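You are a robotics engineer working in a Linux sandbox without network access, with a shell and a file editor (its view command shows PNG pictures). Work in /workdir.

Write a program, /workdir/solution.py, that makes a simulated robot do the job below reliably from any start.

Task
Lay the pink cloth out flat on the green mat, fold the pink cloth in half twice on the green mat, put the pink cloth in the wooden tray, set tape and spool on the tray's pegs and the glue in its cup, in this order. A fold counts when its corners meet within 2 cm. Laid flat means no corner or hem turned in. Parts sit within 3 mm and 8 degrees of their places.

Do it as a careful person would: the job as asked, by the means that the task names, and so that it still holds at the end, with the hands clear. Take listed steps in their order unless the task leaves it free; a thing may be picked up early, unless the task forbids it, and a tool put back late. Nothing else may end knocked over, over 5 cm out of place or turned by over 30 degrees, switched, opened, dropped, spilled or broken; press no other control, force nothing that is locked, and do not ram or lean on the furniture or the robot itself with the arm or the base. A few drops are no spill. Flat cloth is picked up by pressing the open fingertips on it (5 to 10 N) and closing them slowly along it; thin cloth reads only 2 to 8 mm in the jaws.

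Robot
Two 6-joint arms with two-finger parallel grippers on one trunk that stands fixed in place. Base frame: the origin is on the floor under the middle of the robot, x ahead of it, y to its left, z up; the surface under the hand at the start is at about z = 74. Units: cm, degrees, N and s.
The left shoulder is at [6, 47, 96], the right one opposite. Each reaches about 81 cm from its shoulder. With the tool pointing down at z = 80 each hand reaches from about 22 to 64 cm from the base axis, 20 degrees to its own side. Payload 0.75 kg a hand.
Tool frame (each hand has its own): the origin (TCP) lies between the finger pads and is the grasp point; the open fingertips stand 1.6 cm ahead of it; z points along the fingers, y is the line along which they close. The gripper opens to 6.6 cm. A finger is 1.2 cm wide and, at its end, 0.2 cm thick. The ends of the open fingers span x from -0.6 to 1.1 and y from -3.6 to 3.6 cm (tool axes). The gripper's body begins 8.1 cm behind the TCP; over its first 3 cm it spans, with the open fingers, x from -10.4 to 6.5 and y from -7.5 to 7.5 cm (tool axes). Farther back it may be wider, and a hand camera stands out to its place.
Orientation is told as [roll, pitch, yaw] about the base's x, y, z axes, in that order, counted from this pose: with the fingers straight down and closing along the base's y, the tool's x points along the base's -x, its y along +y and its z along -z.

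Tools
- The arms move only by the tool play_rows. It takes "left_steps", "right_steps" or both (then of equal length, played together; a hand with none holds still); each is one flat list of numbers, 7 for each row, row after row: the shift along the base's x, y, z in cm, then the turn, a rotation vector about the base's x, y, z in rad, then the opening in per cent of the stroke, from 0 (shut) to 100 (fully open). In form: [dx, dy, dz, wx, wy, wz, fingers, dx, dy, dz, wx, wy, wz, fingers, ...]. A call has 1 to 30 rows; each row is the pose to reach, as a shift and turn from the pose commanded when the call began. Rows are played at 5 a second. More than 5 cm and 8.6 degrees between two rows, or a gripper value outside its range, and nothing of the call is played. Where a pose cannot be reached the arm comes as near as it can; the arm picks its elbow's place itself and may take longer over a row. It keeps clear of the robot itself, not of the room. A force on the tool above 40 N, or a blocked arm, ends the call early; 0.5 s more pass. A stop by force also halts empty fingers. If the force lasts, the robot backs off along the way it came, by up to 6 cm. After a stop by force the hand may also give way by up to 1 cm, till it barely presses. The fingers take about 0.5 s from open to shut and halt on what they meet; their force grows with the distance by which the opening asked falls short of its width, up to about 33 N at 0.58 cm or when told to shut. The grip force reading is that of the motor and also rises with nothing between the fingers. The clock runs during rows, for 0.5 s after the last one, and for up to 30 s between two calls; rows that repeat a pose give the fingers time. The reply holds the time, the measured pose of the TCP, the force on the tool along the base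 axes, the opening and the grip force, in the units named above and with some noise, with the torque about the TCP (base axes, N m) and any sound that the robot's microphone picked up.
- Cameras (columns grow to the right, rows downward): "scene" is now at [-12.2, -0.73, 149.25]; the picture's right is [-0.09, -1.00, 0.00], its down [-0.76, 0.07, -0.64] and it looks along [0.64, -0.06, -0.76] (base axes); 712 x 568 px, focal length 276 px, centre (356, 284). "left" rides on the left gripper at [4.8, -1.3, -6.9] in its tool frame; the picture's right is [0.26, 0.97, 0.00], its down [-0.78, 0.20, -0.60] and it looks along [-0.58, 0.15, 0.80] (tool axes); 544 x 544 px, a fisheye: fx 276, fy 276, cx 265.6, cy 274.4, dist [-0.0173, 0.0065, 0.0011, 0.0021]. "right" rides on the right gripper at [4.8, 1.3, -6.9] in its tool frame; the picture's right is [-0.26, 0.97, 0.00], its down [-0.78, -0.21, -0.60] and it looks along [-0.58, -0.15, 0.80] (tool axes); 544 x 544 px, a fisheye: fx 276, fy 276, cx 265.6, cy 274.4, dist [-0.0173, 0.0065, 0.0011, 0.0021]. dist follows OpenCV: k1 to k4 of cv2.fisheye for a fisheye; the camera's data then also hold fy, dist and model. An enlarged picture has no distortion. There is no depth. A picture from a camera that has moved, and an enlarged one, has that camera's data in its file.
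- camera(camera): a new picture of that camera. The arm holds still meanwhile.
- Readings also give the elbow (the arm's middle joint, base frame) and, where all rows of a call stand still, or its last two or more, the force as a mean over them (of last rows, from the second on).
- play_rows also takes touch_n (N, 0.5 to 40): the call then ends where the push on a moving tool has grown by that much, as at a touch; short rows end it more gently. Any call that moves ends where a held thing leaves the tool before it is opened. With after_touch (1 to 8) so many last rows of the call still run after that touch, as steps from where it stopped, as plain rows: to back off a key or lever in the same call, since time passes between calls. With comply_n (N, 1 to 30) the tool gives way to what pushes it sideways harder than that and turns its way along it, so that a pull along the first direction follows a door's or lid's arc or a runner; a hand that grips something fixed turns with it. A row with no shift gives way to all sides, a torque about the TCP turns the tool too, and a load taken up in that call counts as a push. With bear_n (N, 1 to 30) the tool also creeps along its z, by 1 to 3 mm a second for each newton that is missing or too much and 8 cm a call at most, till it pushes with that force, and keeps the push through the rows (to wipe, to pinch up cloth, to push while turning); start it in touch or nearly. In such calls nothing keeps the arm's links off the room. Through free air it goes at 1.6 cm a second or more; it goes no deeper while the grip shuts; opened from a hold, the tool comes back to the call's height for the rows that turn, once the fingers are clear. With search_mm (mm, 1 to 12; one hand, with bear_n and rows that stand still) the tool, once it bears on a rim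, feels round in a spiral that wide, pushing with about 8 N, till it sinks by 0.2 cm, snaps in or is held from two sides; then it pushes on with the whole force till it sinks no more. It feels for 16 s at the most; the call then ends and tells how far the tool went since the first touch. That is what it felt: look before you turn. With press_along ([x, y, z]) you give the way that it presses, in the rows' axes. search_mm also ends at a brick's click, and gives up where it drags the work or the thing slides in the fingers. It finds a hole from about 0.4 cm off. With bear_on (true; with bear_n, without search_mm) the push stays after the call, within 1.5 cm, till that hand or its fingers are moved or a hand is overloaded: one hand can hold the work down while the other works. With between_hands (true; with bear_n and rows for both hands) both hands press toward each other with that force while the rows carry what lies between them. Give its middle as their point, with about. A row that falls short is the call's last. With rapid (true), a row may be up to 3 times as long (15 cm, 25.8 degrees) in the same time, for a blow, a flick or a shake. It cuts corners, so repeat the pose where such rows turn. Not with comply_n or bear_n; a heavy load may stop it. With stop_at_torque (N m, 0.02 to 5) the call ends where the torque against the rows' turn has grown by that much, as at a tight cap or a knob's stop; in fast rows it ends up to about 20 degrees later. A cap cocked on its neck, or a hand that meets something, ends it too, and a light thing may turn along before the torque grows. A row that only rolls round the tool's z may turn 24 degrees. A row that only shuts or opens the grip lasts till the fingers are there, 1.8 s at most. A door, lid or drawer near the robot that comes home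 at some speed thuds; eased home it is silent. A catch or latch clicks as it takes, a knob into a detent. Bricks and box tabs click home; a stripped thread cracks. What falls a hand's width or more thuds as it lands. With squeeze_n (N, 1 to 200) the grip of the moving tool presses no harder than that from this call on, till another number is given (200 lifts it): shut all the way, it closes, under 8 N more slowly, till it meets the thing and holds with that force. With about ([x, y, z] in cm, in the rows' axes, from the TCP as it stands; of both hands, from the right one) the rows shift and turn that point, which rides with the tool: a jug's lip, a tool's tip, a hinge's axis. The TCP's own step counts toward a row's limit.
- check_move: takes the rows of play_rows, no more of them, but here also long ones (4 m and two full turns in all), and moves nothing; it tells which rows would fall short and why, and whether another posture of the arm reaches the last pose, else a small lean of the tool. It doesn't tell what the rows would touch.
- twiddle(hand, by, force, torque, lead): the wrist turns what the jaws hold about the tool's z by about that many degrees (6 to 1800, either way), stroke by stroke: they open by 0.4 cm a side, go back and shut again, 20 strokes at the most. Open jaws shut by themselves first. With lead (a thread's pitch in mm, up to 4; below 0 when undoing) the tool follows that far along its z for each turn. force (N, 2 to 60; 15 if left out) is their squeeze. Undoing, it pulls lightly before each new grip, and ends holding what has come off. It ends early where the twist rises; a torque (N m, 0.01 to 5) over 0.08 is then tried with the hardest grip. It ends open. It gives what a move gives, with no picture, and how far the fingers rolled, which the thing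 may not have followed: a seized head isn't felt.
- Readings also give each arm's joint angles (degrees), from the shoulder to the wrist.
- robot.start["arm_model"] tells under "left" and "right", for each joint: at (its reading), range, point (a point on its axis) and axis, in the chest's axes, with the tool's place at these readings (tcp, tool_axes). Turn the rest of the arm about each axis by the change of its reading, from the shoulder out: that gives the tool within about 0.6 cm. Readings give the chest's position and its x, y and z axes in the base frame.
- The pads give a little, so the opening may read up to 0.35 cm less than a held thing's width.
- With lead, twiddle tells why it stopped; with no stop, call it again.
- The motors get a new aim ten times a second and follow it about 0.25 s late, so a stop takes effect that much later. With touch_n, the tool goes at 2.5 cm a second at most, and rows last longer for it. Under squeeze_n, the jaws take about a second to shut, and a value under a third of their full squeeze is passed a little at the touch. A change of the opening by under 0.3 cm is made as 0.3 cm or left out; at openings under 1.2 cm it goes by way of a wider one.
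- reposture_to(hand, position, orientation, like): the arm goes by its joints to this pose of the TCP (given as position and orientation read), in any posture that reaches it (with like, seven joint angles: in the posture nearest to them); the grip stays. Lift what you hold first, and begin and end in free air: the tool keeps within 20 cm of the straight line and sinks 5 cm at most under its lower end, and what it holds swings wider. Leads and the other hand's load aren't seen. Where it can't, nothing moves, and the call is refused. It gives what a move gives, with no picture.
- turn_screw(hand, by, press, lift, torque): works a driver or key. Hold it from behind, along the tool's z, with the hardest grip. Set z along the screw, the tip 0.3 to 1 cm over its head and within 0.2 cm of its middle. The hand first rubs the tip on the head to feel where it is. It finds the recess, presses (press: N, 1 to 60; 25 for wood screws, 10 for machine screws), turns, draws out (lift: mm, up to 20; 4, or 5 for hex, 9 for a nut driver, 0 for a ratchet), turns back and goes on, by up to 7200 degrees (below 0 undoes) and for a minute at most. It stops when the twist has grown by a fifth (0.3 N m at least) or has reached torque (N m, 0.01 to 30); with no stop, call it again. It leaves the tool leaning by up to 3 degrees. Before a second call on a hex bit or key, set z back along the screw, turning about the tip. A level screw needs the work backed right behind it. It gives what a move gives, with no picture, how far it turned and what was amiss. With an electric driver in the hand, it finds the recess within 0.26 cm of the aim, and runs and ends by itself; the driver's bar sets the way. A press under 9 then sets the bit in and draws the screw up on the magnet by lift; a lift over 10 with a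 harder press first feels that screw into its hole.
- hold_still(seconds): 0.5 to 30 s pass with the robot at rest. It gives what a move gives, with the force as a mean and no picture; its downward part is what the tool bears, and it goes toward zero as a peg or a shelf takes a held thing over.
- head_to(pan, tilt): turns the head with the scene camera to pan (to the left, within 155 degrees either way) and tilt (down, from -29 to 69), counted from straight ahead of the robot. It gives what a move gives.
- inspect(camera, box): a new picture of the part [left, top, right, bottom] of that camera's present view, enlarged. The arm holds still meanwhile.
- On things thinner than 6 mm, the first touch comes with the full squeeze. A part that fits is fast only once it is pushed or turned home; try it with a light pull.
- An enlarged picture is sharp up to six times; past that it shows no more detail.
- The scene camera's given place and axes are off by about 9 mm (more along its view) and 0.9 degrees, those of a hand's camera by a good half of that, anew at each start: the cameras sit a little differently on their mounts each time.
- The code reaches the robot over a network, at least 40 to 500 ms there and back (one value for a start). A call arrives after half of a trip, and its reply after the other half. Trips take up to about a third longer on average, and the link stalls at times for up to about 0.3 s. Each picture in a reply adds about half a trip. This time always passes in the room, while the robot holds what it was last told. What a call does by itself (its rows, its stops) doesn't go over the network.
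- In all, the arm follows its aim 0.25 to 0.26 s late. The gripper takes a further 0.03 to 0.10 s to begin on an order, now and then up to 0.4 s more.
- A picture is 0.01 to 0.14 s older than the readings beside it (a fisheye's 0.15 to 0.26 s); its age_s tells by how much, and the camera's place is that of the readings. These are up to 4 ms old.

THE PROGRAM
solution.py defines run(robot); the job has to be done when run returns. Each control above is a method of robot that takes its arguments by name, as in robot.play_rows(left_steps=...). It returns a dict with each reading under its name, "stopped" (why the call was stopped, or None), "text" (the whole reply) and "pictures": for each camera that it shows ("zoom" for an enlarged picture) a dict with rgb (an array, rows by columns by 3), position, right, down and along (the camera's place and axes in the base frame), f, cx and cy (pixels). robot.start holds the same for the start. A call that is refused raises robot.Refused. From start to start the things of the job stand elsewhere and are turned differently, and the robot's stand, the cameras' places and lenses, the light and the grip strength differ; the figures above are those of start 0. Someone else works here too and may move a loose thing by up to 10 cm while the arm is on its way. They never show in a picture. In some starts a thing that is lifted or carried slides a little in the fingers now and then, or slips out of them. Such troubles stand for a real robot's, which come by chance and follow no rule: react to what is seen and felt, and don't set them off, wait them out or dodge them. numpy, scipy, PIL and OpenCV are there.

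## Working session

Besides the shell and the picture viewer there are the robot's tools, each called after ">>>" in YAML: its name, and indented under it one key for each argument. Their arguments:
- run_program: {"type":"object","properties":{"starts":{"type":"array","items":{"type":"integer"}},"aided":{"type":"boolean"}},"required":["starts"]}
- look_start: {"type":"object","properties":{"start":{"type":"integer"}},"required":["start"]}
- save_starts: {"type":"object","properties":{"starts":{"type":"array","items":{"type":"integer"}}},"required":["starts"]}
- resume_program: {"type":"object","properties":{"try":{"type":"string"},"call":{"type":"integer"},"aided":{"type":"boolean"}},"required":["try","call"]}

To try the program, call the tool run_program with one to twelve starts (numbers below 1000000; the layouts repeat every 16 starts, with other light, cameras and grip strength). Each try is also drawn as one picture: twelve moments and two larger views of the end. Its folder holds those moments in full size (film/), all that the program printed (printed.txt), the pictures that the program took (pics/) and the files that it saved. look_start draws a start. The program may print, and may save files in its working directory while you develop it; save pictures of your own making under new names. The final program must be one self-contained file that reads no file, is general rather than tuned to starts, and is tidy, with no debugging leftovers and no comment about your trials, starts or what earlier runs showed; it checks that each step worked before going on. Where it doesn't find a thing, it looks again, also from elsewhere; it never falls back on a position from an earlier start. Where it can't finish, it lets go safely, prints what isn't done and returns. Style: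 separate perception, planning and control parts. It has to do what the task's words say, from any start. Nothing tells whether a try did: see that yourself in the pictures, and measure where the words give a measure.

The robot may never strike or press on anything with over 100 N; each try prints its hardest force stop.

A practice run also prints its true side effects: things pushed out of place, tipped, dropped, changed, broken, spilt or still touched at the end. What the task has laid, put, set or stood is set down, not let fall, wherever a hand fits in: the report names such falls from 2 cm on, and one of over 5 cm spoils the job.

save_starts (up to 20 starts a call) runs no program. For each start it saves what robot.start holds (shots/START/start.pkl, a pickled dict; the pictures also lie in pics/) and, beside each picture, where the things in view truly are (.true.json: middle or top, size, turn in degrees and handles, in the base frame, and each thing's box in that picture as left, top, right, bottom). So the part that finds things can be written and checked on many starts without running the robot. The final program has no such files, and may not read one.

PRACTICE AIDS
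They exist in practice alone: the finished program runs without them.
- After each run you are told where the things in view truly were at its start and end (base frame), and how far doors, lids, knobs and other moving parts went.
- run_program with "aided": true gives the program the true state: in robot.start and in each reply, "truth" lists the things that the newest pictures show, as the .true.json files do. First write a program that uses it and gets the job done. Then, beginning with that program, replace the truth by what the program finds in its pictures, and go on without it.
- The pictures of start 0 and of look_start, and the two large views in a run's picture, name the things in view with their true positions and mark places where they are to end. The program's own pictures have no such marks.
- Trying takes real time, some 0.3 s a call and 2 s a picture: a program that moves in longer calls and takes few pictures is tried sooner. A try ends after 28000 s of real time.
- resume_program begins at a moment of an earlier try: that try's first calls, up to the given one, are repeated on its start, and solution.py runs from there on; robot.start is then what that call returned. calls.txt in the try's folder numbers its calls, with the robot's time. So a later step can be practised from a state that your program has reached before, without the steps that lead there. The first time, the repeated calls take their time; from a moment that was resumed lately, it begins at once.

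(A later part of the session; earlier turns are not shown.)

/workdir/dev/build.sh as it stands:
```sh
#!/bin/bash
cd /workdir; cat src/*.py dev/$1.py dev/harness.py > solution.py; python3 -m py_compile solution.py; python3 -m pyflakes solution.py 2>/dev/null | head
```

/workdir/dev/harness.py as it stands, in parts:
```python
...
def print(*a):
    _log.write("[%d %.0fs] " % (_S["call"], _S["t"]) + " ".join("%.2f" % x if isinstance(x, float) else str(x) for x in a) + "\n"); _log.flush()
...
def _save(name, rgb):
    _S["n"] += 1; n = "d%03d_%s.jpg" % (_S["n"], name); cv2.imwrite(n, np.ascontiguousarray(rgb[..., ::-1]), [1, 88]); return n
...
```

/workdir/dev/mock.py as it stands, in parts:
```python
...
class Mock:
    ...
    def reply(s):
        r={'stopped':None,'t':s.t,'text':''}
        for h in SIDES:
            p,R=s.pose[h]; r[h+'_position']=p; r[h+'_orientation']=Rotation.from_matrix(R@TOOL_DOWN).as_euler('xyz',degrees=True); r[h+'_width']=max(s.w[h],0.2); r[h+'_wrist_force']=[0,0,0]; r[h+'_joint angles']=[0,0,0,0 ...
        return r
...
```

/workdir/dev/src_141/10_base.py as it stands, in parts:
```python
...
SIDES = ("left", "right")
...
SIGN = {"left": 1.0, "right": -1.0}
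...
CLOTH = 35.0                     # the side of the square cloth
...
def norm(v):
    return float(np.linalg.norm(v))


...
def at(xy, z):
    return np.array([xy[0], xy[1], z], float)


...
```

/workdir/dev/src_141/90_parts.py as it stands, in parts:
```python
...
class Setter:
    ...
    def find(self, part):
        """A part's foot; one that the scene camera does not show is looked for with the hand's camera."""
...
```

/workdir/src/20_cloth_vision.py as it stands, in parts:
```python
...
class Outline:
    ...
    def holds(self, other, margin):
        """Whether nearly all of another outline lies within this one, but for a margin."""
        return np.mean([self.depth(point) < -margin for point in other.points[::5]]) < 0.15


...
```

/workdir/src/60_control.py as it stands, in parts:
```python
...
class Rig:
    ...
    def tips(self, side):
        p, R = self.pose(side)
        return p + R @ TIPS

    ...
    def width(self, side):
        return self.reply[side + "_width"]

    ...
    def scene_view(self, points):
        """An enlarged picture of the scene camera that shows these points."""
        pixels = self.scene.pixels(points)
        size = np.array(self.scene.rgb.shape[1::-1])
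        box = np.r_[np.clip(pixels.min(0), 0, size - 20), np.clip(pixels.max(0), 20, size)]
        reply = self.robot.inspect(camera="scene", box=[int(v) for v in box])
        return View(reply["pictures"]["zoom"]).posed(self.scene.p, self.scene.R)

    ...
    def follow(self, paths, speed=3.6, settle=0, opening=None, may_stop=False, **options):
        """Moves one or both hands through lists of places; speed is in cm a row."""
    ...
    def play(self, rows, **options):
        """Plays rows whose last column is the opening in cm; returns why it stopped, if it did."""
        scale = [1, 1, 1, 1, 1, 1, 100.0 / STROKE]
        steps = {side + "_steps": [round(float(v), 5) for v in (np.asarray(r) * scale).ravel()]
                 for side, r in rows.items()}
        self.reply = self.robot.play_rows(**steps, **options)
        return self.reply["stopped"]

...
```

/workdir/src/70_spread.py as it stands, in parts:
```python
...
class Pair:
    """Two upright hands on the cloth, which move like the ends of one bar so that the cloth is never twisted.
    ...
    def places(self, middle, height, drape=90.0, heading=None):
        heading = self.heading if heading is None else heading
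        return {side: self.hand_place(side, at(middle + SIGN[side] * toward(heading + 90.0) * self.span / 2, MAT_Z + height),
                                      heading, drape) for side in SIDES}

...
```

```bash
cd /workdir; python3 - <<'E'
import glob,re,collections
rows=[]
for d in sorted(glob.glob('runs/141_start*')):
    stage=None; v=None
    for l in open(d+'/log.txt'):
        m=re.search(r'STAGE (\w+)',l)
        if m: stage=m.group(1)
        if 'vary {' in l: v=eval(l[l.find('{'):])
        if '  take [' in l and v:
            w=eval(l[l.rfind('['):])
            for s,k in re.findall(r"\('(\w+)', '([BP][^']*)'",l):
                rows.append((stage in('lay_from_end','fold_once','turn_strip'),k[0],w[s=='right'],v,stage,s))
for ex in (False,True):
  print('exact',ex, 'pinch', [round(r[2],2) for r in rows if r[0]==ex and r[1]=='P'])
  for key in ('ARCH_BERTH','ARCH_INSET','ARCH_WIDTH','SKIM'):
    c=collections.defaultdict(list)
    for r in rows:
        if r[0]==ex and r[1]=='B': c[r[3][key]].append(r[2])
    print(' ',key,{k:"%d/%d thin %d"%(sum(x>.105 for x in v),len(v),sum(.105<x<.2 for x in v)) for k,v in sorted(c.items())})
E
python3 dev/brief.py runs/141_start* | cut -c1-330
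```

```text
exact False pinch []
  ARCH_BERTH {}
  ARCH_INSET {}
  ARCH_WIDTH {}
  SKIM {}
exact True pinch []
  ARCH_BERTH {}
  ARCH_INSET {}
  ARCH_WIDTH {}
  SKIM {}
== runs/141_start0 001:0.26 
  [21 30s] HEAP Lb+ trail 002:0.40 Rb+ find_end 003:0.45 Rb+ 004:0.31 Rb+ 005:0.53 006:0.55 
  [85 222s] END LbRb+ 007:0.93 FLAT=2.11F(29.5) 
  [110 294s] END LbRb+ 008:0.99 FLAT=2.03F(31.9) 
  [134 358s] END <STOP r8 (left hand): changed by as much as w> LbRb+ 009:0.96 FLAT=1.98F(29.4) 
  [159 425s] END LbRb+ 010:0.99 FLAT=1.65F(31.7) 
  [183 493s] END LbRb+ 011:1.00 FLAT=0.50T(33.5) 012:1.00 
  [208 556s] fold_once LbRb+ flip 014:0.58 018:0.50 F1=0.40(1.8) rot 019:0.50 F1=0.70(1.7) LbRb-[0.19,0.0] <folding: a corner is not in the hand> 020:0.49 F1=0.75(1.7) LbRb+ 022:0.39 flip 023:0.26 027:0.29 F2=6.86(10.8) <starting over with the cloth: the cloth does> 028:0.29 <gave up cloth SystemError('time')> 
  [300 752s] PARTS insT <STOP r6 (right hand): changed by as much as > insT <STOP r6 (right hand): changed by as much as > <STOP r3 (right hand): it sank and bears agai> insT end 874s
== runs/141_start1 001:0.29 
  [21 25s] HEAP Lb+ trail 002:0.35 Rb+ find_end 003:0.51 Rb+ 004:0.36 Rb+ 005:0.31 Rb+ 006:0.50 007:0.51 
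  [105 262s] HEAP Lb+ trail 008:0.35 009:0.39 Lb+ trail 010:0.28 Rb-[0.14,0.0] 011:0.30 Rb+ find_end 012:0.32 Rb+ 013:0.81 014:0.83 FLAT=6.55F(17.8) 
  [186 482s] END LbRb+ 015:0.88 FLAT=3.73F(29.7) 
  [211 542s] END LbRb+ 016:0.99 FLAT=0.54T(34.5) 017:0.99 
  [236 603s] fold_once LbRb+ flip 019:0.49 023:0.48 F1=0.55(2.2) rot 024:0.50 F1=0.41(1.9) LbRb+ 026:0.40 flip 027:0.22 031:0.25 F2=1.12(2.8) <starting over with the cloth: the cloth does> 032:0.25 <gave up cloth SystemError('time')> 
  [310 740s] PARTS insT <STOP r4 (right hand): the held thing left th> <setting: r4 (right hand): the held thing lef> <STOP r4 (right hand): changed by as much as > <STOP r3 (right hand): it sank and bears agai> insT <STOP r5 (right hand): changed by as much as > <STOP r3 (right hand): it sank and bears agai> insT end 861s
== runs/141_start12 001:0.26 
  [21 27s] HEAP Lb+ trail 002:0.38 Rb-[0.19,0.0] 003:0.37 Rb+ find_end 004:0.49 Rb+ 005:0.65 006:0.68 FLAT=8.50F(19.0) 
  [84 199s] END LbRb-[0.15,0.0] <spreading: a corner is not in the hand> 007:0.66 FLAT=7.03F(17.9) 
  [102 238s] END LbRb-[0.15,0.0] <spreading: a corner is not in the hand> 008:0.62 FLAT=7.63F(16.5) 
  [120 277s] END LbRb+ 009:0.79 FLAT=5.67F(24.1) 
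  [145 348s] END LbRb+ 010:0.84 FLAT=3.51F(22.3) 
  [170 416s] HEAP Lb-[0.0,1.43] 011:0.85 Rb+ trail 012:0.34 Lb+ find_end 013:0.51 014:0.52 
  [218 537s] END LbRb-[0.0,0.0] <spreading: a corner is not in the hand> 015:0.53 
  [236 576s] END LbRb-[0.15,0.0] <spreading: a corner is not in the hand> 016:0.54 
  [254 615s] END LbRb-[0.15,0.0] <spreading: a corner is not in the hand> 017:0.53 
  [272 655s] HEAP Lb-[0.0,1.4] 018:0.57 Lb+ trail 019:0.33 <STOP r6 (right hand): changed by as much as > Rb+ find_end 020:0.66 021:0.68 FLAT=19.65F(0.0) <gave up cloth SystemError('time')> 
  [321 783s] PARTS <STOP r6 (right hand): changed by as much as > insT insT <STOP r5 (right hand): changed by as much as > <STOP r3 (right hand): it sank and bears agai> insT end 885s
== runs/141_start14 001:0.31 
  [21 29s] HEAP Lb-[0.0,6.55] 002:0.32 Lb+ trail 003:0.40 Rb+ find_end 004:0.53 005:0.55 
  [68 156s] END LpRp+ 006:0.74 FLAT=8.87F(13.8) 
  [80 195s] END LbRb-[0.0,0.18] <spreading: a corner is not in the hand> 007:0.72 FLAT=9.39F(14.1) 
  [98 234s] END LbRb+ 008:0.93 FLAT=2.89F(29.4) 
  [123 306s] END LbRb-[0.16,0.0] <spreading: a corner is not in the hand> 009:0.92 FLAT=2.13F(32.2) 
  [141 345s] END LbRb-[0.0,0.0] <spreading: a corner is not in the hand> 010:0.92 FLAT=3.09F(30.4) 
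  [159 386s] END LbRb+ 011:0.89 FLAT=2.76F(27.7) 
  [182 450s] END LbRb+ 012:0.87 FLAT=2.72F(28.7) 
  [207 513s] END LbRb+ 013:1.00 FLAT=0.65T(34.2) 014:1.00 
  [232 573s] fold_once LbRb-[0.16,0.0] <folding: a corner is not in the hand> 015:0.95 <starting over with the cloth: the cloth does> 016:0.95 FLAT=2.05F(33.4) 
  [252 620s] END LbRb+ 017:0.87 FLAT=4.70F(27.2) 
  [277 686s] END LbRb+ 018:1.00 FLAT=0.64T(34.1) 019:1.00 
  [302 746s] fold_once LbRb+ flip 021:0.51 025:0.51 F1=0.39(1.6) rot 026:0.50 F1=0.68(1.6) LbRb+ 028:0.41 <folding: a layer is not in the hand> 029:0.50 F1=0.38(1.3) rot 030:0.50 F1=0.34(1.2) <STOP r3 (left hand): passed its limit at 40 > <folding: r3 (left hand): passed its limit at> 031:0.47 F1=0.90(1.4) LbRb+ 033:0.40 <foldin
== runs/141_start15 001:0.25 
  [21 31s] HEAP Lb+ trail 002:0.35 Rb+ find_end 003:0.40 Lb+ 004:0.29 Rb-[0.14,0.0] 005:0.31 <spreading: the hand found no hold> 006:0.32 
  [85 216s] HEAP Lb+ trail 007:0.34 Rb+ find_end 008:0.29 <spreading: the hand found no hold> 009:0.30 
  [118 310s] HEAP Lb-[0.0,6.23] 010:0.30 Rb+ trail 011:0.27 012:0.30 Rb+ trail 013:0.33 Lb+ find_end 014:0.34 Lb+ 015:0.57 Rb+ 016:0.39 Lb+ 017:0.80 018:0.81 FLAT=7.51F(21.7) 
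  [234 652s] END LpRp+ 019:0.73 FLAT=7.01F(15.2) 
  [245 686s] END LbRb+ 020:0.95 FLAT=1.68F(32.8) <gave up cloth SystemError('time')> 
  [271 754s] PARTS insT insT <STOP r6 (right hand): changed by as much as > insT end 866s
== runs/141_start2 001:0.32 
  [21 28s] HEAP Lb+ trail 002:0.32 Rb+ find_end 003:0.51 Lb+ 004:0.72 005:0.73 FLAT=11.82F(0.0) 
  [69 159s] END LbRb+ 006:0.82 FLAT=5.59F(26.9) 
  [96 248s] END <STOP r8 (left hand): changed by as much as w> LbRb+ 007:0.98 FLAT=0.61T(34.1) 008:0.98 
  [122 315s] fold_once LbRb+ flip 010:0.54 014:0.50 F1=0.47(1.9) rot 015:0.50 F1=0.40(1.7) LbRb+ 017:0.42 flip 018:0.24 022:0.24 F2=2.06(1.9) <starting over with the cloth: the cloth does> 023:0.24 
  [195 455s] HEAP Lb+ trail 024:0.31 Rb+ find_end 025:0.38 Lb+ 026:0.42 Rb+ 027:0.58 Lb+ 028:0.43 029:0.48 
  [275 670s] END LpRp+ 030:0.32 <gave up cloth SystemError('time')> 
  [288 712s] PARTS insT insT <STOP r5 (right hand): changed by as much as > <STOP r3 (right hand): it sank and bears agai> insT end 813s
== runs/141_start3 001:0.24 
  [21 30s] HEAP Lb-[0.0,6.56] 002:0.23 Lb+ trail 003:0.28 Rb+ find_end 004:0.46 Rb+ 005:0.59 006:0.61 FLAT=17.79F(0.0) 
  [86 224s] END LpRp-[0.0,0.24] <spreading: a corner is not in the hand> 007:0.62 FLAT=18.24F(0.0) 
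  [94 250s] HEAP Lb-[0.0,6.18] 008:0.62 Lb+ trail 009:0.24 010:0.26 Lb+ trail 011:0.22 012:0.25 Rb+ trail 013:0.34 Lb+ find_end 014:0.38 Rb-[0.2,0.0] 015:0.40 Rb-[0.2,0.0] 016:0.40 Rb-[0.2,0.0] 017:0.40 <spreading: the hand found no hold> 018:0.40 
  [218 590s] HEAP Rb+ trail 019:0.34 Lb+ find_end 020:0.63 021:0.66 FLAT=14.76F(17.0) 
  [250 685s] END LbRb+ 022:0.91 FLAT=1.80F(30.0) <gave up cloth SystemError('time')> 
  [275 755s] PARTS <STOP r6 (right hand): changed by as much as > <STOP r3 (right hand): it sank and bears agai> insT <STOP r5 (right hand): changed by as much as > <STOP r3 (right hand): it sank and bears agai> insT insT end 869s
== runs/141_start4 001:0.30 
  [21 24s] HEAP Lb+ trail 002:0.39 Rb+ find_end 003:0.50 Lb+ 004:0.71 Rb+ 005:0.51 Rb-[0.18,0.0] 006:0.49 Rp-[0.18,0.0] 007:0.50 Rb+ 008:0.62 009:0.63 FLAT=7.43F(17.5) 
  [122 308s] END <SHORT left [40.09 -6.99 74.91] [40.3  -5.41 > <SHORT right [63.15 -5.05 75.07] [61.72 -5.62> LpRp-[0.0,0.0] <spreading: a corner is not in the hand> 010:0.63 FLAT=7.42F(17.5) 
  [130 327s] END <STOP r19 (left hand): the arm was blocked (a> <spreading: r19 (left hand): the arm was bloc> 011:0.63 FLAT=7.44F(17.5) 
  [134 337s] END <SHORT left [40.19 -6.97 74.91] [39.44 -5.57 > <SHORT right [63.14 -4.87 75.07] [62.3  -5.97> LpRp-[0.0,0.0] <spreading: a corner is not in the hand> 012:0.63 FLAT=7.42F(17.5) 
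  [142 355s] END <SHORT left [40.1  -7.02 74.91] [39.73 -5.56 > <SHORT right [63.15 -5.05 75.07] [62.24 -5.76> LpRp-[0.0,0.0] <spreading: a corner is not in the hand> 013:0.63 FLAT=7.44F(17.5) 
  [150 373s] HEAP Rb-[6.16,0.0] 014:0.58 Lb+ trail 015:0.30 Rb+ trail 016:0.33 Lb+ trail 017:0.32 Rb-[0.22,0.0] 018:0.31 Rb-[0.22,0.0] 019:0.30 Rb-[0.22,0.0] 020:0.30 <spreading: the hand found no hold> 021:0.32 
  [255 644s] HEAP Rb-[6.16,0.0] 022:0.33 Rb+ trail 023:0.26 Lb+ find_end 024:0.28 Lp+ 025:0.28 Lb-[0.0,0.18] 026:0.29 Lb+ 027:0.43 Lb+ <spreading: the hands hold the cloth too clos> 028:0.57 <gave up cloth SystemError('time')> end 918s
== runs/141_start5 001:0.31 
  [21 29s] HEAP Lb+ trail 002:0.44 <spreading: the cloth has slipped out> 003:0.45 
  [39 78s] HEAP Rb+ trail 004:0.35 Lb-[0.0,0.16] 005:0.34 Lb+ find_end 006:0.50 Lb+ 007:0.35 Lb+ 008:0.35 Lb+ 009:0.54 010:0.56 
  [133 343s] HEAP Lb+ trail 011:0.41 Rb+ find_end 012:0.49 Rb+ 013:0.71 014:0.74 FLAT=5.63F(21.4) 
  [181 480s] END LbRb-[0.19,0.0] <spreading: a corner is not in the hand> 015:0.74 FLAT=6.69F(21.0) 
  [199 520s] END LbRb+ 016:0.85 FLAT=3.60F(27.1) 
  [224 585s] END LbRb+ 017:0.88 FLAT=3.28F(27.5) 
  [249 651s] END LbRb-[0.19,0.0] <spreading: a corner is not in the hand> 018:0.87 FLAT=3.63F(27.2) 
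  [267 692s] END LbRb+ 019:0.83 FLAT=4.69F(24.5) <gave up cloth SystemError('time')> 
  [293 757s] PARTS insT <STOP r5 (right hand): changed by as much as > <STOP r3 (right hand): it sank and bears agai> insT <STOP r6 (right hand): changed by as much as > <STOP r3 (right hand): it sank and bears agai> insT end 867s
== runs/141_start6 001:0.28 
  [21 29s] HEAP Lb+ trail 002:0.40 Rb-[0.23,0.0] 003:0.39 Rb+ find_end 004:0.47 Lb+ 005:0.80 006:0.82 FLAT=5.55F(21.5) 
  [84 210s] END LbRb+ 007:0.90 FLAT=2.98F(28.6) 
  [108 273s] END <STOP r9 (left hand): changed by as much as w> LbRb-[0.0,0.16] <spreading: a corner is not in the hand> 008:0.88 FLAT=2.85F(30.2) 
  [127 316s] END LbRb+ 009:0.82 FLAT=4.84F(21.4) 
  [152 380s] END LbRb+ 010:0.99 FLAT=0.61T(33.0) 011:0.99 
  [177 441s] fold_once LbRb+ flip 013:0.48 017:0.49 F1=0.87(1.9) rot 018:0.49 F1=0.50(2.0) LbRb+ 020:0.40 flip 021:0.23 025:0.25 F2=0.63(1.3) 026:0.25 027:[[52.2, <STOWED False gap 1.3 [[-0.5, 0.2, 0.5], [0.3> 
  [251 580s] take_packet Rp+ draw_in 028:0.16 029:0.25 030:0.25 <STOWED True gap 1.6 [[-0.4, -0.7, 0.4], [0.6> 
  [269 617s] PARTS insT insT <STOP r5 (right hand): changed by as much as > insT end 734s
== runs/141_start7 001:0.22 
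  [21 28s] HEAP Lb+ trail 002:0.33 Rb+ find_end 003:0.44 Lb+ 004:0.92 005:0.98 FLAT=0.72T(34.6) 
  [70 170s] END LbRb+ 006:0.98 FLAT=0.53T(33.6) 007:0.98 
  [95 234s] fold_once LbRb+ flip 009:0.53 013:0.49 F1=0.56(1.5) rot 014:0.50 F1=0.68(1.6) LbRb+ 016:0.41 flip 017:0.24 021:0.24 F2=0.61(2.2) 022:0.24 023:[[52.5, <STOWED False gap 2.2 [[-0.1, -0.2, 0.5], [0.> 
  [169 372s] take_packet Rp+ draw_in 024:0.17 025:0.26 026:0.25 <STOWED False gap 2.7 [[-1.0, -0.8, -0.2], [1> 
  [186 413s] take_packet <stowing: the packet's corner is not free> 027:0.18 028:0.26 029:0.25 <STOWED False gap 2.7 [[-1.0, -0.8, -0.2], [1> 
  [191 417s] take_packet <stowing: the packet's corner is not free> 030:0.18 031:0.26 032:0.25 <STOWED False gap 2.7 [[-1.0, -0.8, -0.2], [1> 
  [196 420s] take_packet <stowing: the packet's corner is not free> 033:0.17 034:0.26 035:0.25 <STOWED False gap 2.7 [[-1.0, -0.8, -0.2], [1> 
  [201 423s] take_packet <stowing: the packet's corner is not free> 036:0.18 037:0.26 fetch Rp+ <starting over with the cloth: the cloth does> 038:0.18 
  [215 453s] HEAP Rb+ trail 039:0.31 Lb+ find_end 040:0.29 Rb+ 041:0.70 042:0.74 FLAT=6.08F(18.7) 
  [263 590s] END LbRb+ 043:0.83 FLAT=4.28F(23.3) 
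  [288 660s] END LbRb+ 044:0.88 FLAT=4.33F(27.5) <gave up cloth SystemError('time')> 
  [315 733s] PARTS <STOP r6 (right hand): changed by as much as > <STOP r3 (right hand): it sank and bears agai> insT <STOP r5 (right hand): changed by as much as > <STOP r3 (right hand): it sank and bears agai> insT <STOP r6 (right hand): changed by as much as > <STOP r3 (right hand): it sank and bears agai> insT end 842s
== runs/141_start9 001:0.30 
  [21 27s] HEAP Lb+ trail 002:0.28 Rb-[0.28,0.0] 003:0.28 Rb+ find_end <spreading: the cloth has slipped out> 004:0.32 
  [65 150s] HEAP Rb+ trail 005:0.40 <STOP r9 (left hand): changed by as much as w> Lb+ find_end 006:0.62 Lb-[0.0,0.15] 007:0.64 Lp+ 008:0.69 009:0.72 FLAT=10.02F(11.3) 
  [122 301s] END LbRb+ 010:0.99 FLAT=0.78T(33.5) 
  [146 366s] END LbRb+ 011:0.98 FLAT=0.62T(34.6) 012:0.99 
  [171 428s] fold_once LbRb+ flip 014:0.55 018:0.50 F1=0.52(2.5) rot 019:0.50 F1=0.63(2.4) LbRb+ 021:0.40 flip 022:0.24 026:0.23 F2=0.85(1.8) 027:0.23 028:[[55.1, <STOWED False gap 1.8 [[0.8, -0.3, 0.1], [-0.> 
  [245 563s] take_packet Rp+ draw_in 029:0.20 030:0.25 031:0.25 <STOWED True gap 2.5 [[0.6, 0.2, 0.3], [0.0, > 
  [263 600s] PARTS insT <STOP r5 (right hand): changed by as much as > insT <STOP r6 (right hand): changed by as much as > <STOP r3 (right hand): it sank and bears agai> insT end 714s
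```

```bash
cd /workdir; for s in runs/141_start*; do awk -v S=${s##*start} '/STAGE/{st=$4} st=="lay_from_end" && /  take \[/{k=($0 ~ /.B[-+]/)?"B":"P"; w=$(NF-1) $NF} st=="lay_from_end" && /stretched/{x=$4 "->" $6; p=1} /flat\?/ && p{ i=index($0,"TRUE"); print S, k, w, x, "flaw", $6, substr($0,i,60); p=0}' $s/log.txt; done; echo; grep -h stretched runs/141_start*/log.txt runs/142_start*/log.txt | awk '{printf "%s>%s ", $4, $6}'
```

```text
0 B [0.23,0.11] 25.6->25.3 flaw 2.11 TRUE open 0.92 sides [31.9 35.2 32.9 29.5] z [0.9 0.  0.  1.
0 B [0.15,0.15] 28.6->29.6 flaw 2.03 TRUE open 0.98 sides [32.3 31.9 34.5 34.2] z [0.  0.  0.  1.
0 B [0.19,0.15] 29.3->30.2 flaw 1.98 TRUE open 0.94 sides [29.4 34.8 34.  32. ] z [1.1 0.  0.  0.
0 B [0.15,0.15] 28.7->29.7 flaw 1.65 TRUE open 0.98 sides [31.7 32.4 34.6 34.5] z [0.8 0.  0.  1.
0 B [0.15,0.15] 28.9->29.9 flaw 0.50 TRUE open 1.0 sides [33.9 35.4 34.8 33.5] z [2.1 0.  0.  0.1
1 B [0.15,0.14] 27.5->27.2 flaw 3.73 TRUE open 0.86 sides [34.4 34.6 33.9 29.7] z [0.  0.  0.  0.
1 B [0.17,0.15] 28.5->29.5 flaw 0.54 TRUE open 0.98 sides [35.  35.4 35.1 34.5] z [0.3 0.  0.  0.
12 B [0.15,0.19] 23.7->23.7 flaw 5.67 TRUE open 0.78 sides [35.3 34.7 31.8 24.1] z [0.  0.2 0.9 0.
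12 B [0.19,0.15] 27.3->27.0 flaw 3.51 TRUE open 0.81 sides [34.1 35.3 32.3 22.3] z [3.1 0.4 0.5 0.
14 P [0.2,0.18] 27.3->27.0 flaw 8.87 TRUE open 0.71 sides [13.8 30.9 16.2 32.1] z [-0.1 -0.2  0. 
14 B [0.22,0.18] 26.8->27.0 flaw 2.89 TRUE open 0.92 sides [29.4 33.9 34.3 30.6] z [2.2 0.  0.  1.
14 B [0.16,0.14] 29.4->30.2 flaw 2.76 TRUE open 0.89 sides [27.7 31.7 34.9 34.5] z [0.  0.  0.  1.
14 B [0.16,0.16] 25.5->25.5 flaw 2.72 TRUE open 0.86 sides [28.7 35.5 34.9 30.7] z [0.5 0.  0.  0.
14 B [0.16,0.13] 29.3->30.2 flaw 0.65 TRUE open 0.98 sides [34.7 35.4 35.  34.2] z [0.  0.  0.  1.
14 B [0.14,0.16] 27.3->27.7 flaw 4.70 TRUE open 0.85 sides [27.2 34.5 34.6 31. ] z [0.1 0.  0.  0.
14 B [0.14,0.16] 29.0->30.0 flaw 0.64 TRUE open 0.99 sides [34.8 35.6 35.2 34.1] z [0.1 0.  0.  1.
15 P [0.18,0.18] 29.6->30.2 flaw 7.01 TRUE open 0.72 sides [18.  34.3 15.2 33.4] z [2.1 0.  1.9 0.
15 B [0.18,0.18] 27.8->27.8 flaw 1.68 TRUE open 0.95 sides [32.8 34.6 34.8 33.9] z [0.  2.  0.1 0.
2 B [0.17,0.22] 28.8->29.8 flaw 5.59 TRUE open 0.81 sides [31.4 35.4 26.9 27.7] z [1.1 0.  0.  0.
2 B [0.15,0.14] 28.9->29.9 flaw 0.61 TRUE open 0.98 sides [34.3 35.1 34.1 34.5] z [0.8 0.1 0.  0.
3 B [0.16,0.14] 28.7->29.7 flaw 1.80 TRUE open 0.89 sides [32.5 33.3 32.6 30. ] z [0.  0.  3.1 0.
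5 B [0.19,0.16] 25.0->24.7 flaw 3.60 TRUE open 0.86 sides [33.  30.5 33.7 27.1] z [0.1 3.4 0.  0.
5 B [0.19,0.16] 24.7->24.7 flaw 3.28 TRUE open 0.87 sides [32.8 27.8 34.8 27.5] z [0.  0.  0.3 0.
5 B [0.19,0.13] 24.6->24.7 flaw 4.69 TRUE open 0.84 sides [33.5 34.3 32.  24.5] z [0.1 0.  0.2 0.
6 B [0.13,0.13] 28.4->29.4 flaw 2.98 TRUE open 0.89 sides [35.1 35.5 34.5 28.6] z [0.5 0.  0.  1.
6 B [0.16,0.2] 28.0->28.0 flaw 4.84 TRUE open 0.83 sides [33.8 33.3 21.4 30.6] z [0.  0.1 0.  0.
6 B [0.16,0.15] 29.0->30.0 flaw 0.61 TRUE open 0.99 sides [35.  35.2 33.  33. ] z [0.  0.  0.  1.
7 B [0.18,0.18] 28.3->29.3 flaw 0.53 TRUE open 0.99 sides [34.8 35.3 34.9 33.6] z [0.  0.  0.  1.
7 B [0.16,0.18] 23.4->23.2 flaw 4.28 TRUE open 0.83 sides [32.7 31.3 28.7 23.3] z [0.  0.  0.2 0.
7 B [0.13,0.18] 24.2->24.3 flaw 4.33 TRUE open 0.89 sides [27.5 34.4 33.7 32.4] z [1.7 1.4 0.  0.
9 B [0.15,0.15] 28.8->29.8 flaw 0.78 TRUE open 0.99 sides [34.7 35.  33.5 33.7] z [0.  0.1 0.  1.
9 B [0.15,0.19] 28.5->29.5 flaw 0.62 TRUE open 1.0 sides [34.6 35.  34.9 34.8] z [0.  0.1 0.  0.1

36.2>37.2 26.0>26.0 33.8>34.3 25.6>25.3 28.6>29.6 29.3>30.2 28.7>29.7 28.9>29.9 36.4>37.4 23.3>23.7 35.7>35.9 22.0>21.8 35.2>31.7 27.8>28.3 27.5>27.2 28.5>29.5 30.7>30.2 25.1>24.3 23.7>23.7 27.3>27.0 32.7>32.9 36.0>35.6 38.4>38.4 27.3>27.0 26.8>27.0 29.4>30.2 25.5>25.5 29.3>30.2 27.3>27.7 29.0>30.0 33.8>34.3 28.3>28.0 34.3>34.4 30.7>30.4 19.3>19.2 23.0>22.8 27.3>27.1 29.6>30.2 27.8>27.8 32.6>32.2 25.7>25.3 28.8>29.8 28.9>29.9 31.8>31.3 23.1>23.1 20.1>19.3 30.8>30.2 22.6>22.1 28.5>28.6 32.4>32.2 34.3>33.8 33.1>33.0 28.7>29.7 40.0>40.0 27.4>27.5 33.1>33.3 22.1>21.7 30.1>29.5 31.2>30.9 29.7>30.4 17.1>17.1 34.2>34.5 25.6>25.3 34.5>34.7 24.1>24.0 34.7>34.5 22.4>22.6 25.0>24.7 24.7>24.7 24.6>24.7 33.3>32.9 28.9>28.7 28.4>29.4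 28.0>28.0 29.0>30.0 35.2>35.3 29.2>29.3 28.3>29.3 27.7>27.6 24.0>23.4 23.4>23.2 24.2>24.3 35.7>35.8 27.5>27.5 28.8>29.8 28.5>29.5 24.1>23.8 30.9>30.7 25.1>25.2 16.8>16.8 32.0>31.8 26.8>26.2 12.4>12.0 35.5>35.4 25.0>24.2 18.7>18.3 28.5>28.0 22.0>21.3 31.3>31.7 24.5>23.6 32.0>31.7 22.9>22.1 31.0>31.0 36.4>37.4 24.8>24.6 29.1>29.0 38.7>38.7 27.0>26.9 25.5>25.4 28.4>28.5 28.3>27.8 26.1>26.0 24.3>23.7 28.0>27.3 31.1>30.9 24.4>23.7 24.2>24.3 22.1>21.7 36.8>37.8 28.8>28.5 22.3>21.9 15.2>15.3 27.5>26.9 30.2>30.1 26.1>26.2 24.8>24.6 25.3>25.3 23.4>23.3 
```

```bash
cd /workdir; grep -n -A16 "def stretch" dev/src_118/70_spread.py dev/src_119/70_spread.py | cut -d- -f2- | cut -c1-170; for r in 044 049 114 117 118 119; do echo $r $(grep -h stretched runs/${r}_start*/log.txt | awk '{printf "%s>%s ", $4, $6}' | cut -c1-700); done; cat dev/r14.py; grep -n "press_along" runs/*/log.txt | head -3; grep -h -B2 -A1 "stretched" runs/141_start5/log.txt | cut -c1-250 | head -20
```

```text
dev/src_118/70_spread.py:150:    def stretch(self, most):
151-        """Draws the hands apart until the cloth between them is taut, or this long."""
152-        rig = self.rig
153-        for side in 3 * SIDES:
154-            before = self.span
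155-            if before > most - 2.0:
156-                self.span = max(before, min(before + 1.0, most))
157-                return
158-            rig.fingers([side], *[0.0] * 10, bear_n=2.0, press_along=[0, SIGN[side], 0])
159-            self.span = norm(rig.tips("left") - rig.tips("right"))
160-            if self.span - before < 1.2:
161-                self.span -= 0.5
162-                return
163-
164-
165-class LeaningPair(Pair):
166-    """Two hands that hold the corners of one end by their faces; they lean outward and turn over with the cloth."""
-
dev/src_119/70_spread.py:151:    def stretch(self, most):
152-        """Draws the hands apart until the cloth between them is taut, or this long."""
153-        rig = self.rig
154-        for side in 3 * SIDES:
155-            before = self.span
156-            if before > most - 2.0:
157-                self.span = max(before, min(before + 1.0, most))
158-                return
159-            rig.fingers([side], *[0.0] * 10, bear_n=2.0, press_along=[0, SIGN[side], 0])
160-            self.span = norm(rig.tips("left") - rig.tips("right"))
161-            if self.span - before < 1.2:
162-                self.span -= 0.5
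163-                return
164-
165-
166-class LeaningPair(Pair):
167-    """Two hands that hold the corners of one end by their faces; they lean outward and turn over with the cloth."""
044
049
114 31.9>31.9 24.1>24.2 29.8>30.8 29.7>30.7 29.7>30.0 24.7>24.2 16.8>16.4 28.7>29.7 24.1>23.9 26.3>25.9 25.7>25.3 30.6>31.2 23.2>22.9 19.6>20.0 16.8>15.7 21.8>21.8 28.9>29.9 19.1>19.0 31.8>31.8 28.3>29.3 25.7>25.5 28.7>29.3 29.9>30.0 23.4>23.7 17.3>16.4 27.5>26.8
117 31.8>31.8 19.3>18.9 29.9>29.3 18.4>18.5 34.3>35.0 28.4>28.0 29.6>29.4 25.0>24.6 27.9>27.3 23.3>22.7 30.3>30.5 21.7>21.6 19.5>19.1 31.4>30.4 29.9>29.7 28.9>29.9 29.1>29.2 25.9>25.7 26.7>26.0 29.1>30.1 28.9>29.9 30.5>30.5 30.6>30.3 24.3>24.3 25.5>25.9 26.0>26.3 28.2>28.5 33.6>34.6 27.3>27.3 30.7>29.0 24.6>24.6 18.0>17.1 32.0>31.7 26.9>26.9 19.0>18.4
118 37.3>38.0 24.1>23.7 28.0>28.3 28.4>29.4 28.3>29.3 34.9>33.0 26.2>26.1 22.7>22.2 30.9>30.6 20.5>19.8 23.1>22.9 27.0>26.8 38.6>38.6 29.8>29.9 26.8>27.0 29.6>30.2 37.7>38.0 27.2>26.4 33.0>32.1 27.5>27.2 30.4>30.2 23.3>22.3 29.1>29.6 23.3>22.9 34.2>34.1 27.5>24.2 28.8>29.8 35.7>35.7 23.2>23.0 28.3>27.6 29.5>29.5 29.2>30.2 30.2>29.9 25.0>24.6 33.0>33.1 27.2>26.8 32.2>31.8 35.2>34.9 26.9>26.8 35.0>34.9 25.7>25.1 31.6>32.0 29.3>30.2 37.2>38.0 27.9>27.7 29.2>30.2 29.4>30.2 28.2>28.2 27.6>27.6 29.1>30.1 28.5>29.5
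119 32.6>32.5 28.0>27.5 26.8>26.8 28.5>29.5 29.0>30.0 33.9>34.1 28.2>29.2 27.5>27.3 28.7>29.7 28.7>29.7 29.3>28.7 21.0>20.6 18.7>18.8 34.5>33.9 29.0>28.8 12.8>12.8 34.4>34.2 24.3>24.2 28.7>29.7 28.0>27.7 25.3>24.4 33.6>33.0 32.3>32.0 23.2>22.8 25.8>25.6 25.0>24.0 31.1>31.1 27.7>27.2 28.9>29.9 35.5>35.1 30.3>29.8 33.5>33.4 23.7>23.5 31.7>31.8 27.9>27.6 27.1>27.0 29.0>30.0 28.9>29.9 28.9>29.9 35.9>36.2 29.7>29.8 29.0>30.0 29.2>29.1 25.8>25.5 28.9>29.9 28.7>29.7 26.7>26.7 30.8>30.8 22.3>22.3 27.2>27.5 32.8>32.5 28.9>28.0 18.1>17.3 34.6>34.3 27.2>26.1 31.0>31.4 26.2>25.9 29.1>30.1 34.6>34.3 24.4>23.9 22.1>21.6 23.2>22.7 32.6>32.6 36.0>36.0 25.5>24.9 31.9>31.6 26.0>25.8 28.7>29.7 35.5>35.6 27.5>27.2
_ZOOM = True
_HANDPICS = True
def run(robot):
    q = open("/workdir/dev/queue").read().strip().split("\n"); open("/workdir/dev/queue", "w").write("\n".join(q[1:]))
    src, cmd = q[0].split(" ", 1)
    rig = _restore(robot, src); print(q[0], _time.strftime("%H:%M:%S"))
    exec(cmd, globals(), dict(rig=rig, F=Folder(rig, 3.0), S=Stower(rig)))
    print(_time.strftime("%H:%M:%S"))

def G(**k): globals().update(k)

def order(w):
    sh = Sheet(w.look(), w.rig.mat); c = _tc()[:, :2]
    if sh.cover > 0.6: _S["order"] = [int(np.argmin(np.linalg.norm(c - p, axis=1))) for p in sh.corners]
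    else:
        m = [re.search(r"\[\[.*\]\]", l).group(0) for l in last_flat()]
        c = np.array(eval(m[-1]))[:, :2]; c = c - c.mean(0)
        _S["order"] = [int(np.argmax(c @ w)) for w in Sheet.DIAGONALS]

import re
def last_flat(run="119"):
    L = open("/workdir/runs/%s_start%s/log.txt" % (run, _START)).read().split("\n")
    k = [i for i, l in enumerate(L) if "flat? True" in l][0]
    return [l for l in L[:k] if " look " in l][-1:]

def fold2(F): order(F); F.attempt(F.fold_again, 1); F.checked(2)
def stow(S):
    order(S); S.turn_packet(Sheet(S.look(), S.rig.mat)); S.rig.survey(); p = Sheet(S.look(), S.rig.mat); p.flaw_as_folded(2)
    S.take_packet(p); S.draw_into(S.rig.tray); S.put_down(); S.is_stowed(3.0)

def arch(F, width=2.4, force=6.0, inset=2.4, berth=5.5, tilt=33.0, wait=0, again=0):
    rig = F.rig; order(F); sheet = Sheet(F.look(), rig.mat)
    grips = [plan_bite(rig.room(side), sheet.outline, near_nook(sheet, side)) for side in SIDES]
    grips = [grip._replace(stand=standing_on(grip.nook.point(berth, inset), bearing(grip.nook.inward), tilt)) for grip in grips]
    F.hover(sheet.outline, {grip.side: grip.stand for grip in grips}, PINCH_WIDTH)
    rig.follow({grip.side: [grip.stand.moved(0.5 * UP)] for grip in grips}, speed=1.2, settle=1)
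    rig.gather(SIDES, force, width); _held(rig, "arched", True)
    if width < 2.0: rig.fingers(SIDES, 2.6)
    strokes = {}
    for grip in grips:
        edge = grip.nook.point((rig.tips(grip.side)[:2] - grip.nook.xy) @ grip.nook.along, 0.3)
        strokes[grip.side] = Stroke(grip.blade, edge, grip.nook.inward, rig.level_at(edge))
    rig.follow({side: [rig.place(side).moved(4.0 * UP), stroke.place(-3.0, 5.0, 0.0)._replace(roll=stroke.blade.roll / 5)] for side, stroke in strokes.items()}, speed=1.5)
    rig.follow({side: [stroke.place(depth, height, BLADE_WIDTH) for depth, height in ((-3.5, 2.5), (-2.0, 0.8))] for side, stroke in strokes.items()}, opening=BLADE_WIDTH, speed=2.0, settle=2)
    _held(rig, "mouth")
    _save("mouth", View(rig.robot.camera(camera="left")["pictures"]["left"]).rgb[20:470, 170:395])

def snap(rig, text):
    v = rig.table_view(rig.tray.to_base([0.0, 16.0]), (15.0, 30.0), 6.0); c = _tc()
    d = np.linalg.norm(c[:, None] - c, axis=2).max()
    print("  SNAP", text, _save(text, v.rgb), "gap %.1f" % d, (c - np.median(c, 0)).round(1).tolist(), rig.width("right"), rig.tips("right"))

def draw(S, roll, high=7.0, gap=2.0, out=((-9.25, 2.8), (-10.75, 6.3), (-10.75, 13.0)), low=1.3, y0=-7.25, heading=0.0):
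    rig, side, tray = S.rig, "right", S.rig.tray
    def place(x, y, z): return Place(at(tray.to_base([x, y]), z), tray.yaw + heading, 0.0, roll)
    high = MAT_Z + high
    snap(rig, "taken")
    rig.go(side, rig.place(side).at_height(high), place(1.0, 25.0, high), speed=2.0); snap(rig, "up")
    rig.go(side, place(1.0, 13.0, high), place(1.0, -0.25, TRAY_Z + 4.8), speed=2.0); snap(rig, "over")
    rig.go(side, place(1.0, y0, TRAY_Z + low), speed=1.5, settle=1); snap(rig, "low")
    rig.fingers([side], gap); snap(rig, "open")
    rig.go(side, *[place(1.0, y, TRAY_Z + z) for y, z in out], speed=1.0)
    S.put_down(); snap(rig, "done")

def exp_scoop(S, roll=30.0, **k):
    p = Sheet(S.look(), S.rig.mat); snap(S.rig, "start")
    S.scoop(p.outline, p.edge_middle(2), p.inwards[2], roll, 2.9); draw(S, roll, **k)

def exp_arch(S, width=2.4, roll=30.0, **k):
    rig = S.rig; p = Sheet(S.look(), rig.mat); snap(rig, "start")
    nook = Nook(p.corners[2], unit(p.corners[3] - p.corners[2]), p.inwards[2]); half = p.sides[2] / 2
    grip = plan_bite(rig.room("right"), p.outline, nook, half, half); print(_g(grip))
    S.take(p.outline, [grip], width); draw(S, roll, **k)

def exp_cross(S, inset=1.6, **k):
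    rig = S.rig; p = Sheet(S.look(), rig.mat); snap(rig, "start")
    stand = plan_touch(rig.arms["right"], p.edge_middle(2) + inset * p.inwards[2], bearing(p.inwards[2]) - 90.0); print(stand)
    S.take(p.outline, [Grip("right", stand)]); draw(S, 0.0, **k)

def exp_open(S, berth=5.5, width=2.4, pinch=False, inset=None, roll=30.0, **k):
    rig = S.rig; p = Sheet(S.look(), rig.mat); snap(rig, "start")
    nook = Nook(p.corners[1], unit(p.corners[2] - p.corners[1]), p.inwards[1])
    if inset: G(ARCH_INSET=inset)
    grip = plan_pinch(rig.room("right"), p.outline, nook, berth) if pinch else plan_bite(rig.room("right"), p.outline, nook, berth, berth, True); print(_g(grip))
    S.take(p.outline, [grip], width); snap(rig, "took")
    mid, start = p.corners.mean(0), rig.place("right"); b = bearing(start.p[:2] - mid) % 360.0
    turning = 90.0 - bearing(p.inwards[1])
    rig.go("right", start.at_height(MAT_Z + 4.0), *[Place(at(mid + (7.0 + 3 * u) * toward(b + u * (265.0 - b)), MAT_Z + 5.0), start.heading + u * turning, 0.0, start.roll) for u in (0.25, 0.5, 0.75, 1.0)], speed=1.5)
    draw(S, 0.0 if pinch else math.copysign(roll, start.roll), heading=round((start.heading + turning) / 90.0) * 90.0, **k)

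def exp_corner(S, depth=2.8, high=5.0, far=False):
    rig, side = S.rig, "right"; rig.survey(); p = Sheet(S.look(), rig.mat); snap(rig, "start"); tray = rig.tray
    mid = p.corners.mean(0); way = bearing(mid - p.corners[2])
    S.take(p.outline, [Grip(side, plan_touch(rig.arms[side], p.corners[2] + depth * toward(way), way))]); snap(rig, "took")
    def place(x, y, z, h): return Place(at(tray.to_base([x, y]), MAT_Z + z), tray.yaw + h)
    arc = [Place(at(mid - r * toward(way + a), MAT_Z + high), way + a * 0.8) for a, r in ((15, 11.0), (35, 13.0), (55, 16.0))]
    rig.go(side, *arc, speed=1.5); snap(rig, "arc")
    if far:
        rig.go(side, place(-3, 12, high, 95), place(-4, -2, high, 92), speed=1.5); snap(rig, "over")
        rig.go(side, place(-2, -5.5, high, 100), place(4, -6.5, high - 1, 125), place(6.8, -6.8, 1.8, 135), speed=1.2, settle=1)
    else:
        rig.go(side, place(6, 14, high, 105), place(7, -2, high, 95), speed=1.5); snap(rig, "over")
        rig.go(side, place(4, -5.5, high, 81), place(-4, -6.5, high - 1, 55), place(-6.8, -6.8, 1.8, 45), speed=1.2, settle=1)
    snap(rig, "low"); rig.fingers([side], 4.5); rig.go(side, rig.place(side).moved(7.0 * UP), speed=1.5)
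    S.put_down(); snap(rig, "done"); S.is_stowed(3.0)
runs/056_start7/log.txt:26:    rig.play({x: np.c_[np.outer(shares, -n * run[x] - SIGN[x] * out * t), np.zeros((len(shares), 5))] for x in SIDES}, bear_n=force, press_along=[0, 0, -1])
[77 184s]   take [('left', 'B-36/-55', array([45.49, 12.76]), -146, 0, 2.1)] -> True [0.16, 0.16]
[77 184s] STAGE find_end [0.16, 0.16]
[79 192s]    stretched 34.2 -> 34.5
[82 200s]   look d006_scene.jpg cover 0.50 [[60.2, -19.4, 74.8], [44.3, -1.3, 74.6], [66.1, 19.5, 77.4], [45.9, 3.0, 74.3]] 0.47
--
[92 228s]      atcorner [('l', array([46.07,  1.76,  0.3 ]), array([ 0.1 , -0.01, -0.14]))] 
[93 229s]   take [('left', 'B+45/-104', array([47.39,  3.97]), -15, 8, 6.9)] -> True [0.22, 0.16]
[95 237s]    stretched 25.6 -> 25.3
[98 244s]   look d007_scene.jpg cover 0.35 [[61.5, -11.7, 74.7], [60.8, 11.3, 75.9], [41.9, 18.2, 74.1], [64.5, 12.5, 74.9]] 0.38
--
[108 271s]      atcorner [('l', array([47.91, 17.89,  0.3 ]), array([0.14, 0.08, 0.04]))] 
[109 277s]   take [('left', 'B-45/-4', array([47.8 , 18.17]), -94, 0, 14.3)] -> True [0.19, 0.16]
[111 285s]    stretched 34.5 -> 34.7
[114 293s]   look d008_scene.jpg cover 0.35 [[61.3, -16.7, 76.9], [51.8, 0.0, 74.3], [58.7, 21.4, 74.3], [51.0, 3.4, 74.3]] 0.34
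--
[124 320s]      atcorner [('l', array([50.8 ,  3.49,  0.14]), array([ 0.11,  0.03, -0.36]))] 
[125 321s]   take [('left', 'B-36/60', array([52.47,  5.32]), -30, 14, 6.8)] -> True [0.16, 0.16]
[127 329s]    stretched 24.1 -> 24.0
[130 336s]   look d009_scene.jpg cover 0.54 [[64.3, -9.4, 77.1], [43.0, -6.4, 75.6], [38.3, 16.5, 74.3], [62.5, 10.9, 74.3]] 0.54
--
```

```bash
cd /workdir; for s in runs/141_start* runs/142_start*; do grep stretched $s/log.txt | head -2 | sed "s|^|${s#runs/} |"; done | sort -k3 -n | awk '{print}' | sort -t' ' -k3,3n | head -24; grep -h " t: \|force" runs/142_start5/calls.txt | head -3; ls runs/142_start5 | head -5
```

```text
141_start1 [47 100s]    stretched 36.4 -> 37.4
141_start4 [47 101s]    stretched 40.0 -> 40.0
141_start2 [47 103s]    stretched 32.6 -> 32.2
142_start4 [51 103s]    stretched 36.4 -> 37.4
141_start7 [48 109s]    stretched 35.2 -> 35.3
141_start0 [47 112s]    stretched 36.2 -> 37.2
141_start15 [48 118s]    stretched 33.8 -> 34.3
142_start5 [66 128s]    stretched 38.7 -> 38.7
142_start13 [67 129s]    stretched 35.5 -> 35.4
142_start8 [65 130s]    stretched 36.8 -> 37.8
142_start6 [67 137s]    stretched 28.3 -> 27.8
141_start12 [62 142s]    stretched 30.7 -> 30.2
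141_start14 [62 142s]    stretched 38.4 -> 38.4
141_start1 [63 145s]    stretched 23.3 -> 23.7
141_start2 [63 145s]    stretched 25.7 -> 25.3
141_start4 [63 147s]    stretched 27.4 -> 27.5
141_start6 [62 153s]    stretched 33.3 -> 32.9
141_start3 [63 156s]    stretched 28.5 -> 28.6
141_start7 [64 157s]    stretched 29.2 -> 29.3
141_start15 [64 163s]    stretched 28.3 -> 28.0
141_start0 [63 164s]    stretched 26.0 -> 26.0
142_start5 [79 166s]    stretched 27.0 -> 26.9
142_start13 [85 172s]    stretched 25.0 -> 24.2
142_start8 [83 172s]    stretched 28.8 -> 28.5
calls.txt
d001_scene.jpg
d002_mouth.jpg
d003_bite.jpg
d004_mouth.jpg
```

```bash
cd /workdir; cat >> dev/r14.py <<'E'

def exp_stretch(rig):
    pair = Pair(rig); mid = np.array([32.0, 0.0]); z = CLOTH + 1.0
    def show(text, pic=False):
        n = _save("hang", rig.scene_view([at(mid + [i, j], k) for i in (-5, 8) for j in (-25, 25) for k in (85, 114)]).rgb) if pic else ""
        print(text, n, "span %.1f" % norm(rig.tips("left") - rig.tips("right")), [rig.reply[s + "_wrist_force"] for s in SIDES], [rig.width(s) for s in SIDES])
    def to(span, **k):
        pair.span = span; p = pair.places(mid, z)
        return rig.follow({s: [p[s]] for s in SIDES}, may_stop=True, **k)
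    show("start", True)
    for touch in (4.0, 6.0, 9.0):
        to(21.0, speed=2.0); show("slack")
        r = to(44.0, speed=0.5, touch_n=touch); show("touch %s" % touch, True)
        if not all(rig.holds(s) for s in SIDES): return
    top = norm(rig.tips("left") - rig.tips("right"))
    to(top - 7.0, speed=2.0); to(top - 6.0, speed=1.0, settle=2); show("slack")
    for k in range(8):
        rig.play({s: [[0, SIGN[s] * d, 0, 0, 0, 0, 0] for d in (0.25, 0.5, 0.5, 0.5)] for s in SIDES}); show("step %d" % k)
        if max(abs(rig.reply[s + "_wrist_force"][1]) for s in SIDES) > 16: break
E
echo "141 exp_stretch(rig)" > dev/queue; dev/build.sh r14
```

```text
(no output)
```

>>> resume_program:
  try: "141_start2"
  call: 62
  aided: true

```text
start 2: the program ran to its end; ended at 166 s after 21 calls; force stops 0; side effects: kit cloth is still touched; picture: runs/143_start2/film.png
truly, at the start (base frame, cm): pink cloth middle [48.4, 31.3, 76.6], its own corners [[42.0, 41.1, 74.6], [41.3, 31.9, 75.2], [39.2, 21.7, 75.8], [56.8, 34.5, 74.1]], 26% lying open; green mat top [49.0, -10.0, 74.2], turned -90.0 degrees; wooden tray top [56.0, -47.0, 74.5], turned -90.0 degrees; narrow green tape roll middle [30.1, -37.9, 74.8], turned 178.0 degrees; copper wire spool middle [27.9, -45.9, 76.0], turned -173.0 degrees; small white glue bottle middle [29.2, -61.4, 78.7], turned -124.0 degrees; wooden tray middle [51.5, -47.0, 75.7], turned -90.0 degrees
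truly, at the end (base frame, cm): pink cloth middle [33.5, -2.6, 97.3], its own corners [[26.5, -14.2, 100.5], [29.1, -17.2, 93.6], [33.2, 3.9, 75.2], [29.3, 14.1, 107.3]], 17% lying open; wooden tray top [56.0, -47.0, 74.5], turned -90.0 degrees; narrow green tape roll middle [30.1, -37.9, 74.8], turned 178.0 degrees; copper wire spool middle [27.9, -45.9, 76.0], turned -173.0 degrees; small white glue bottle middle [29.2, -61.4, 78.7], turned -124.0 degrees
```

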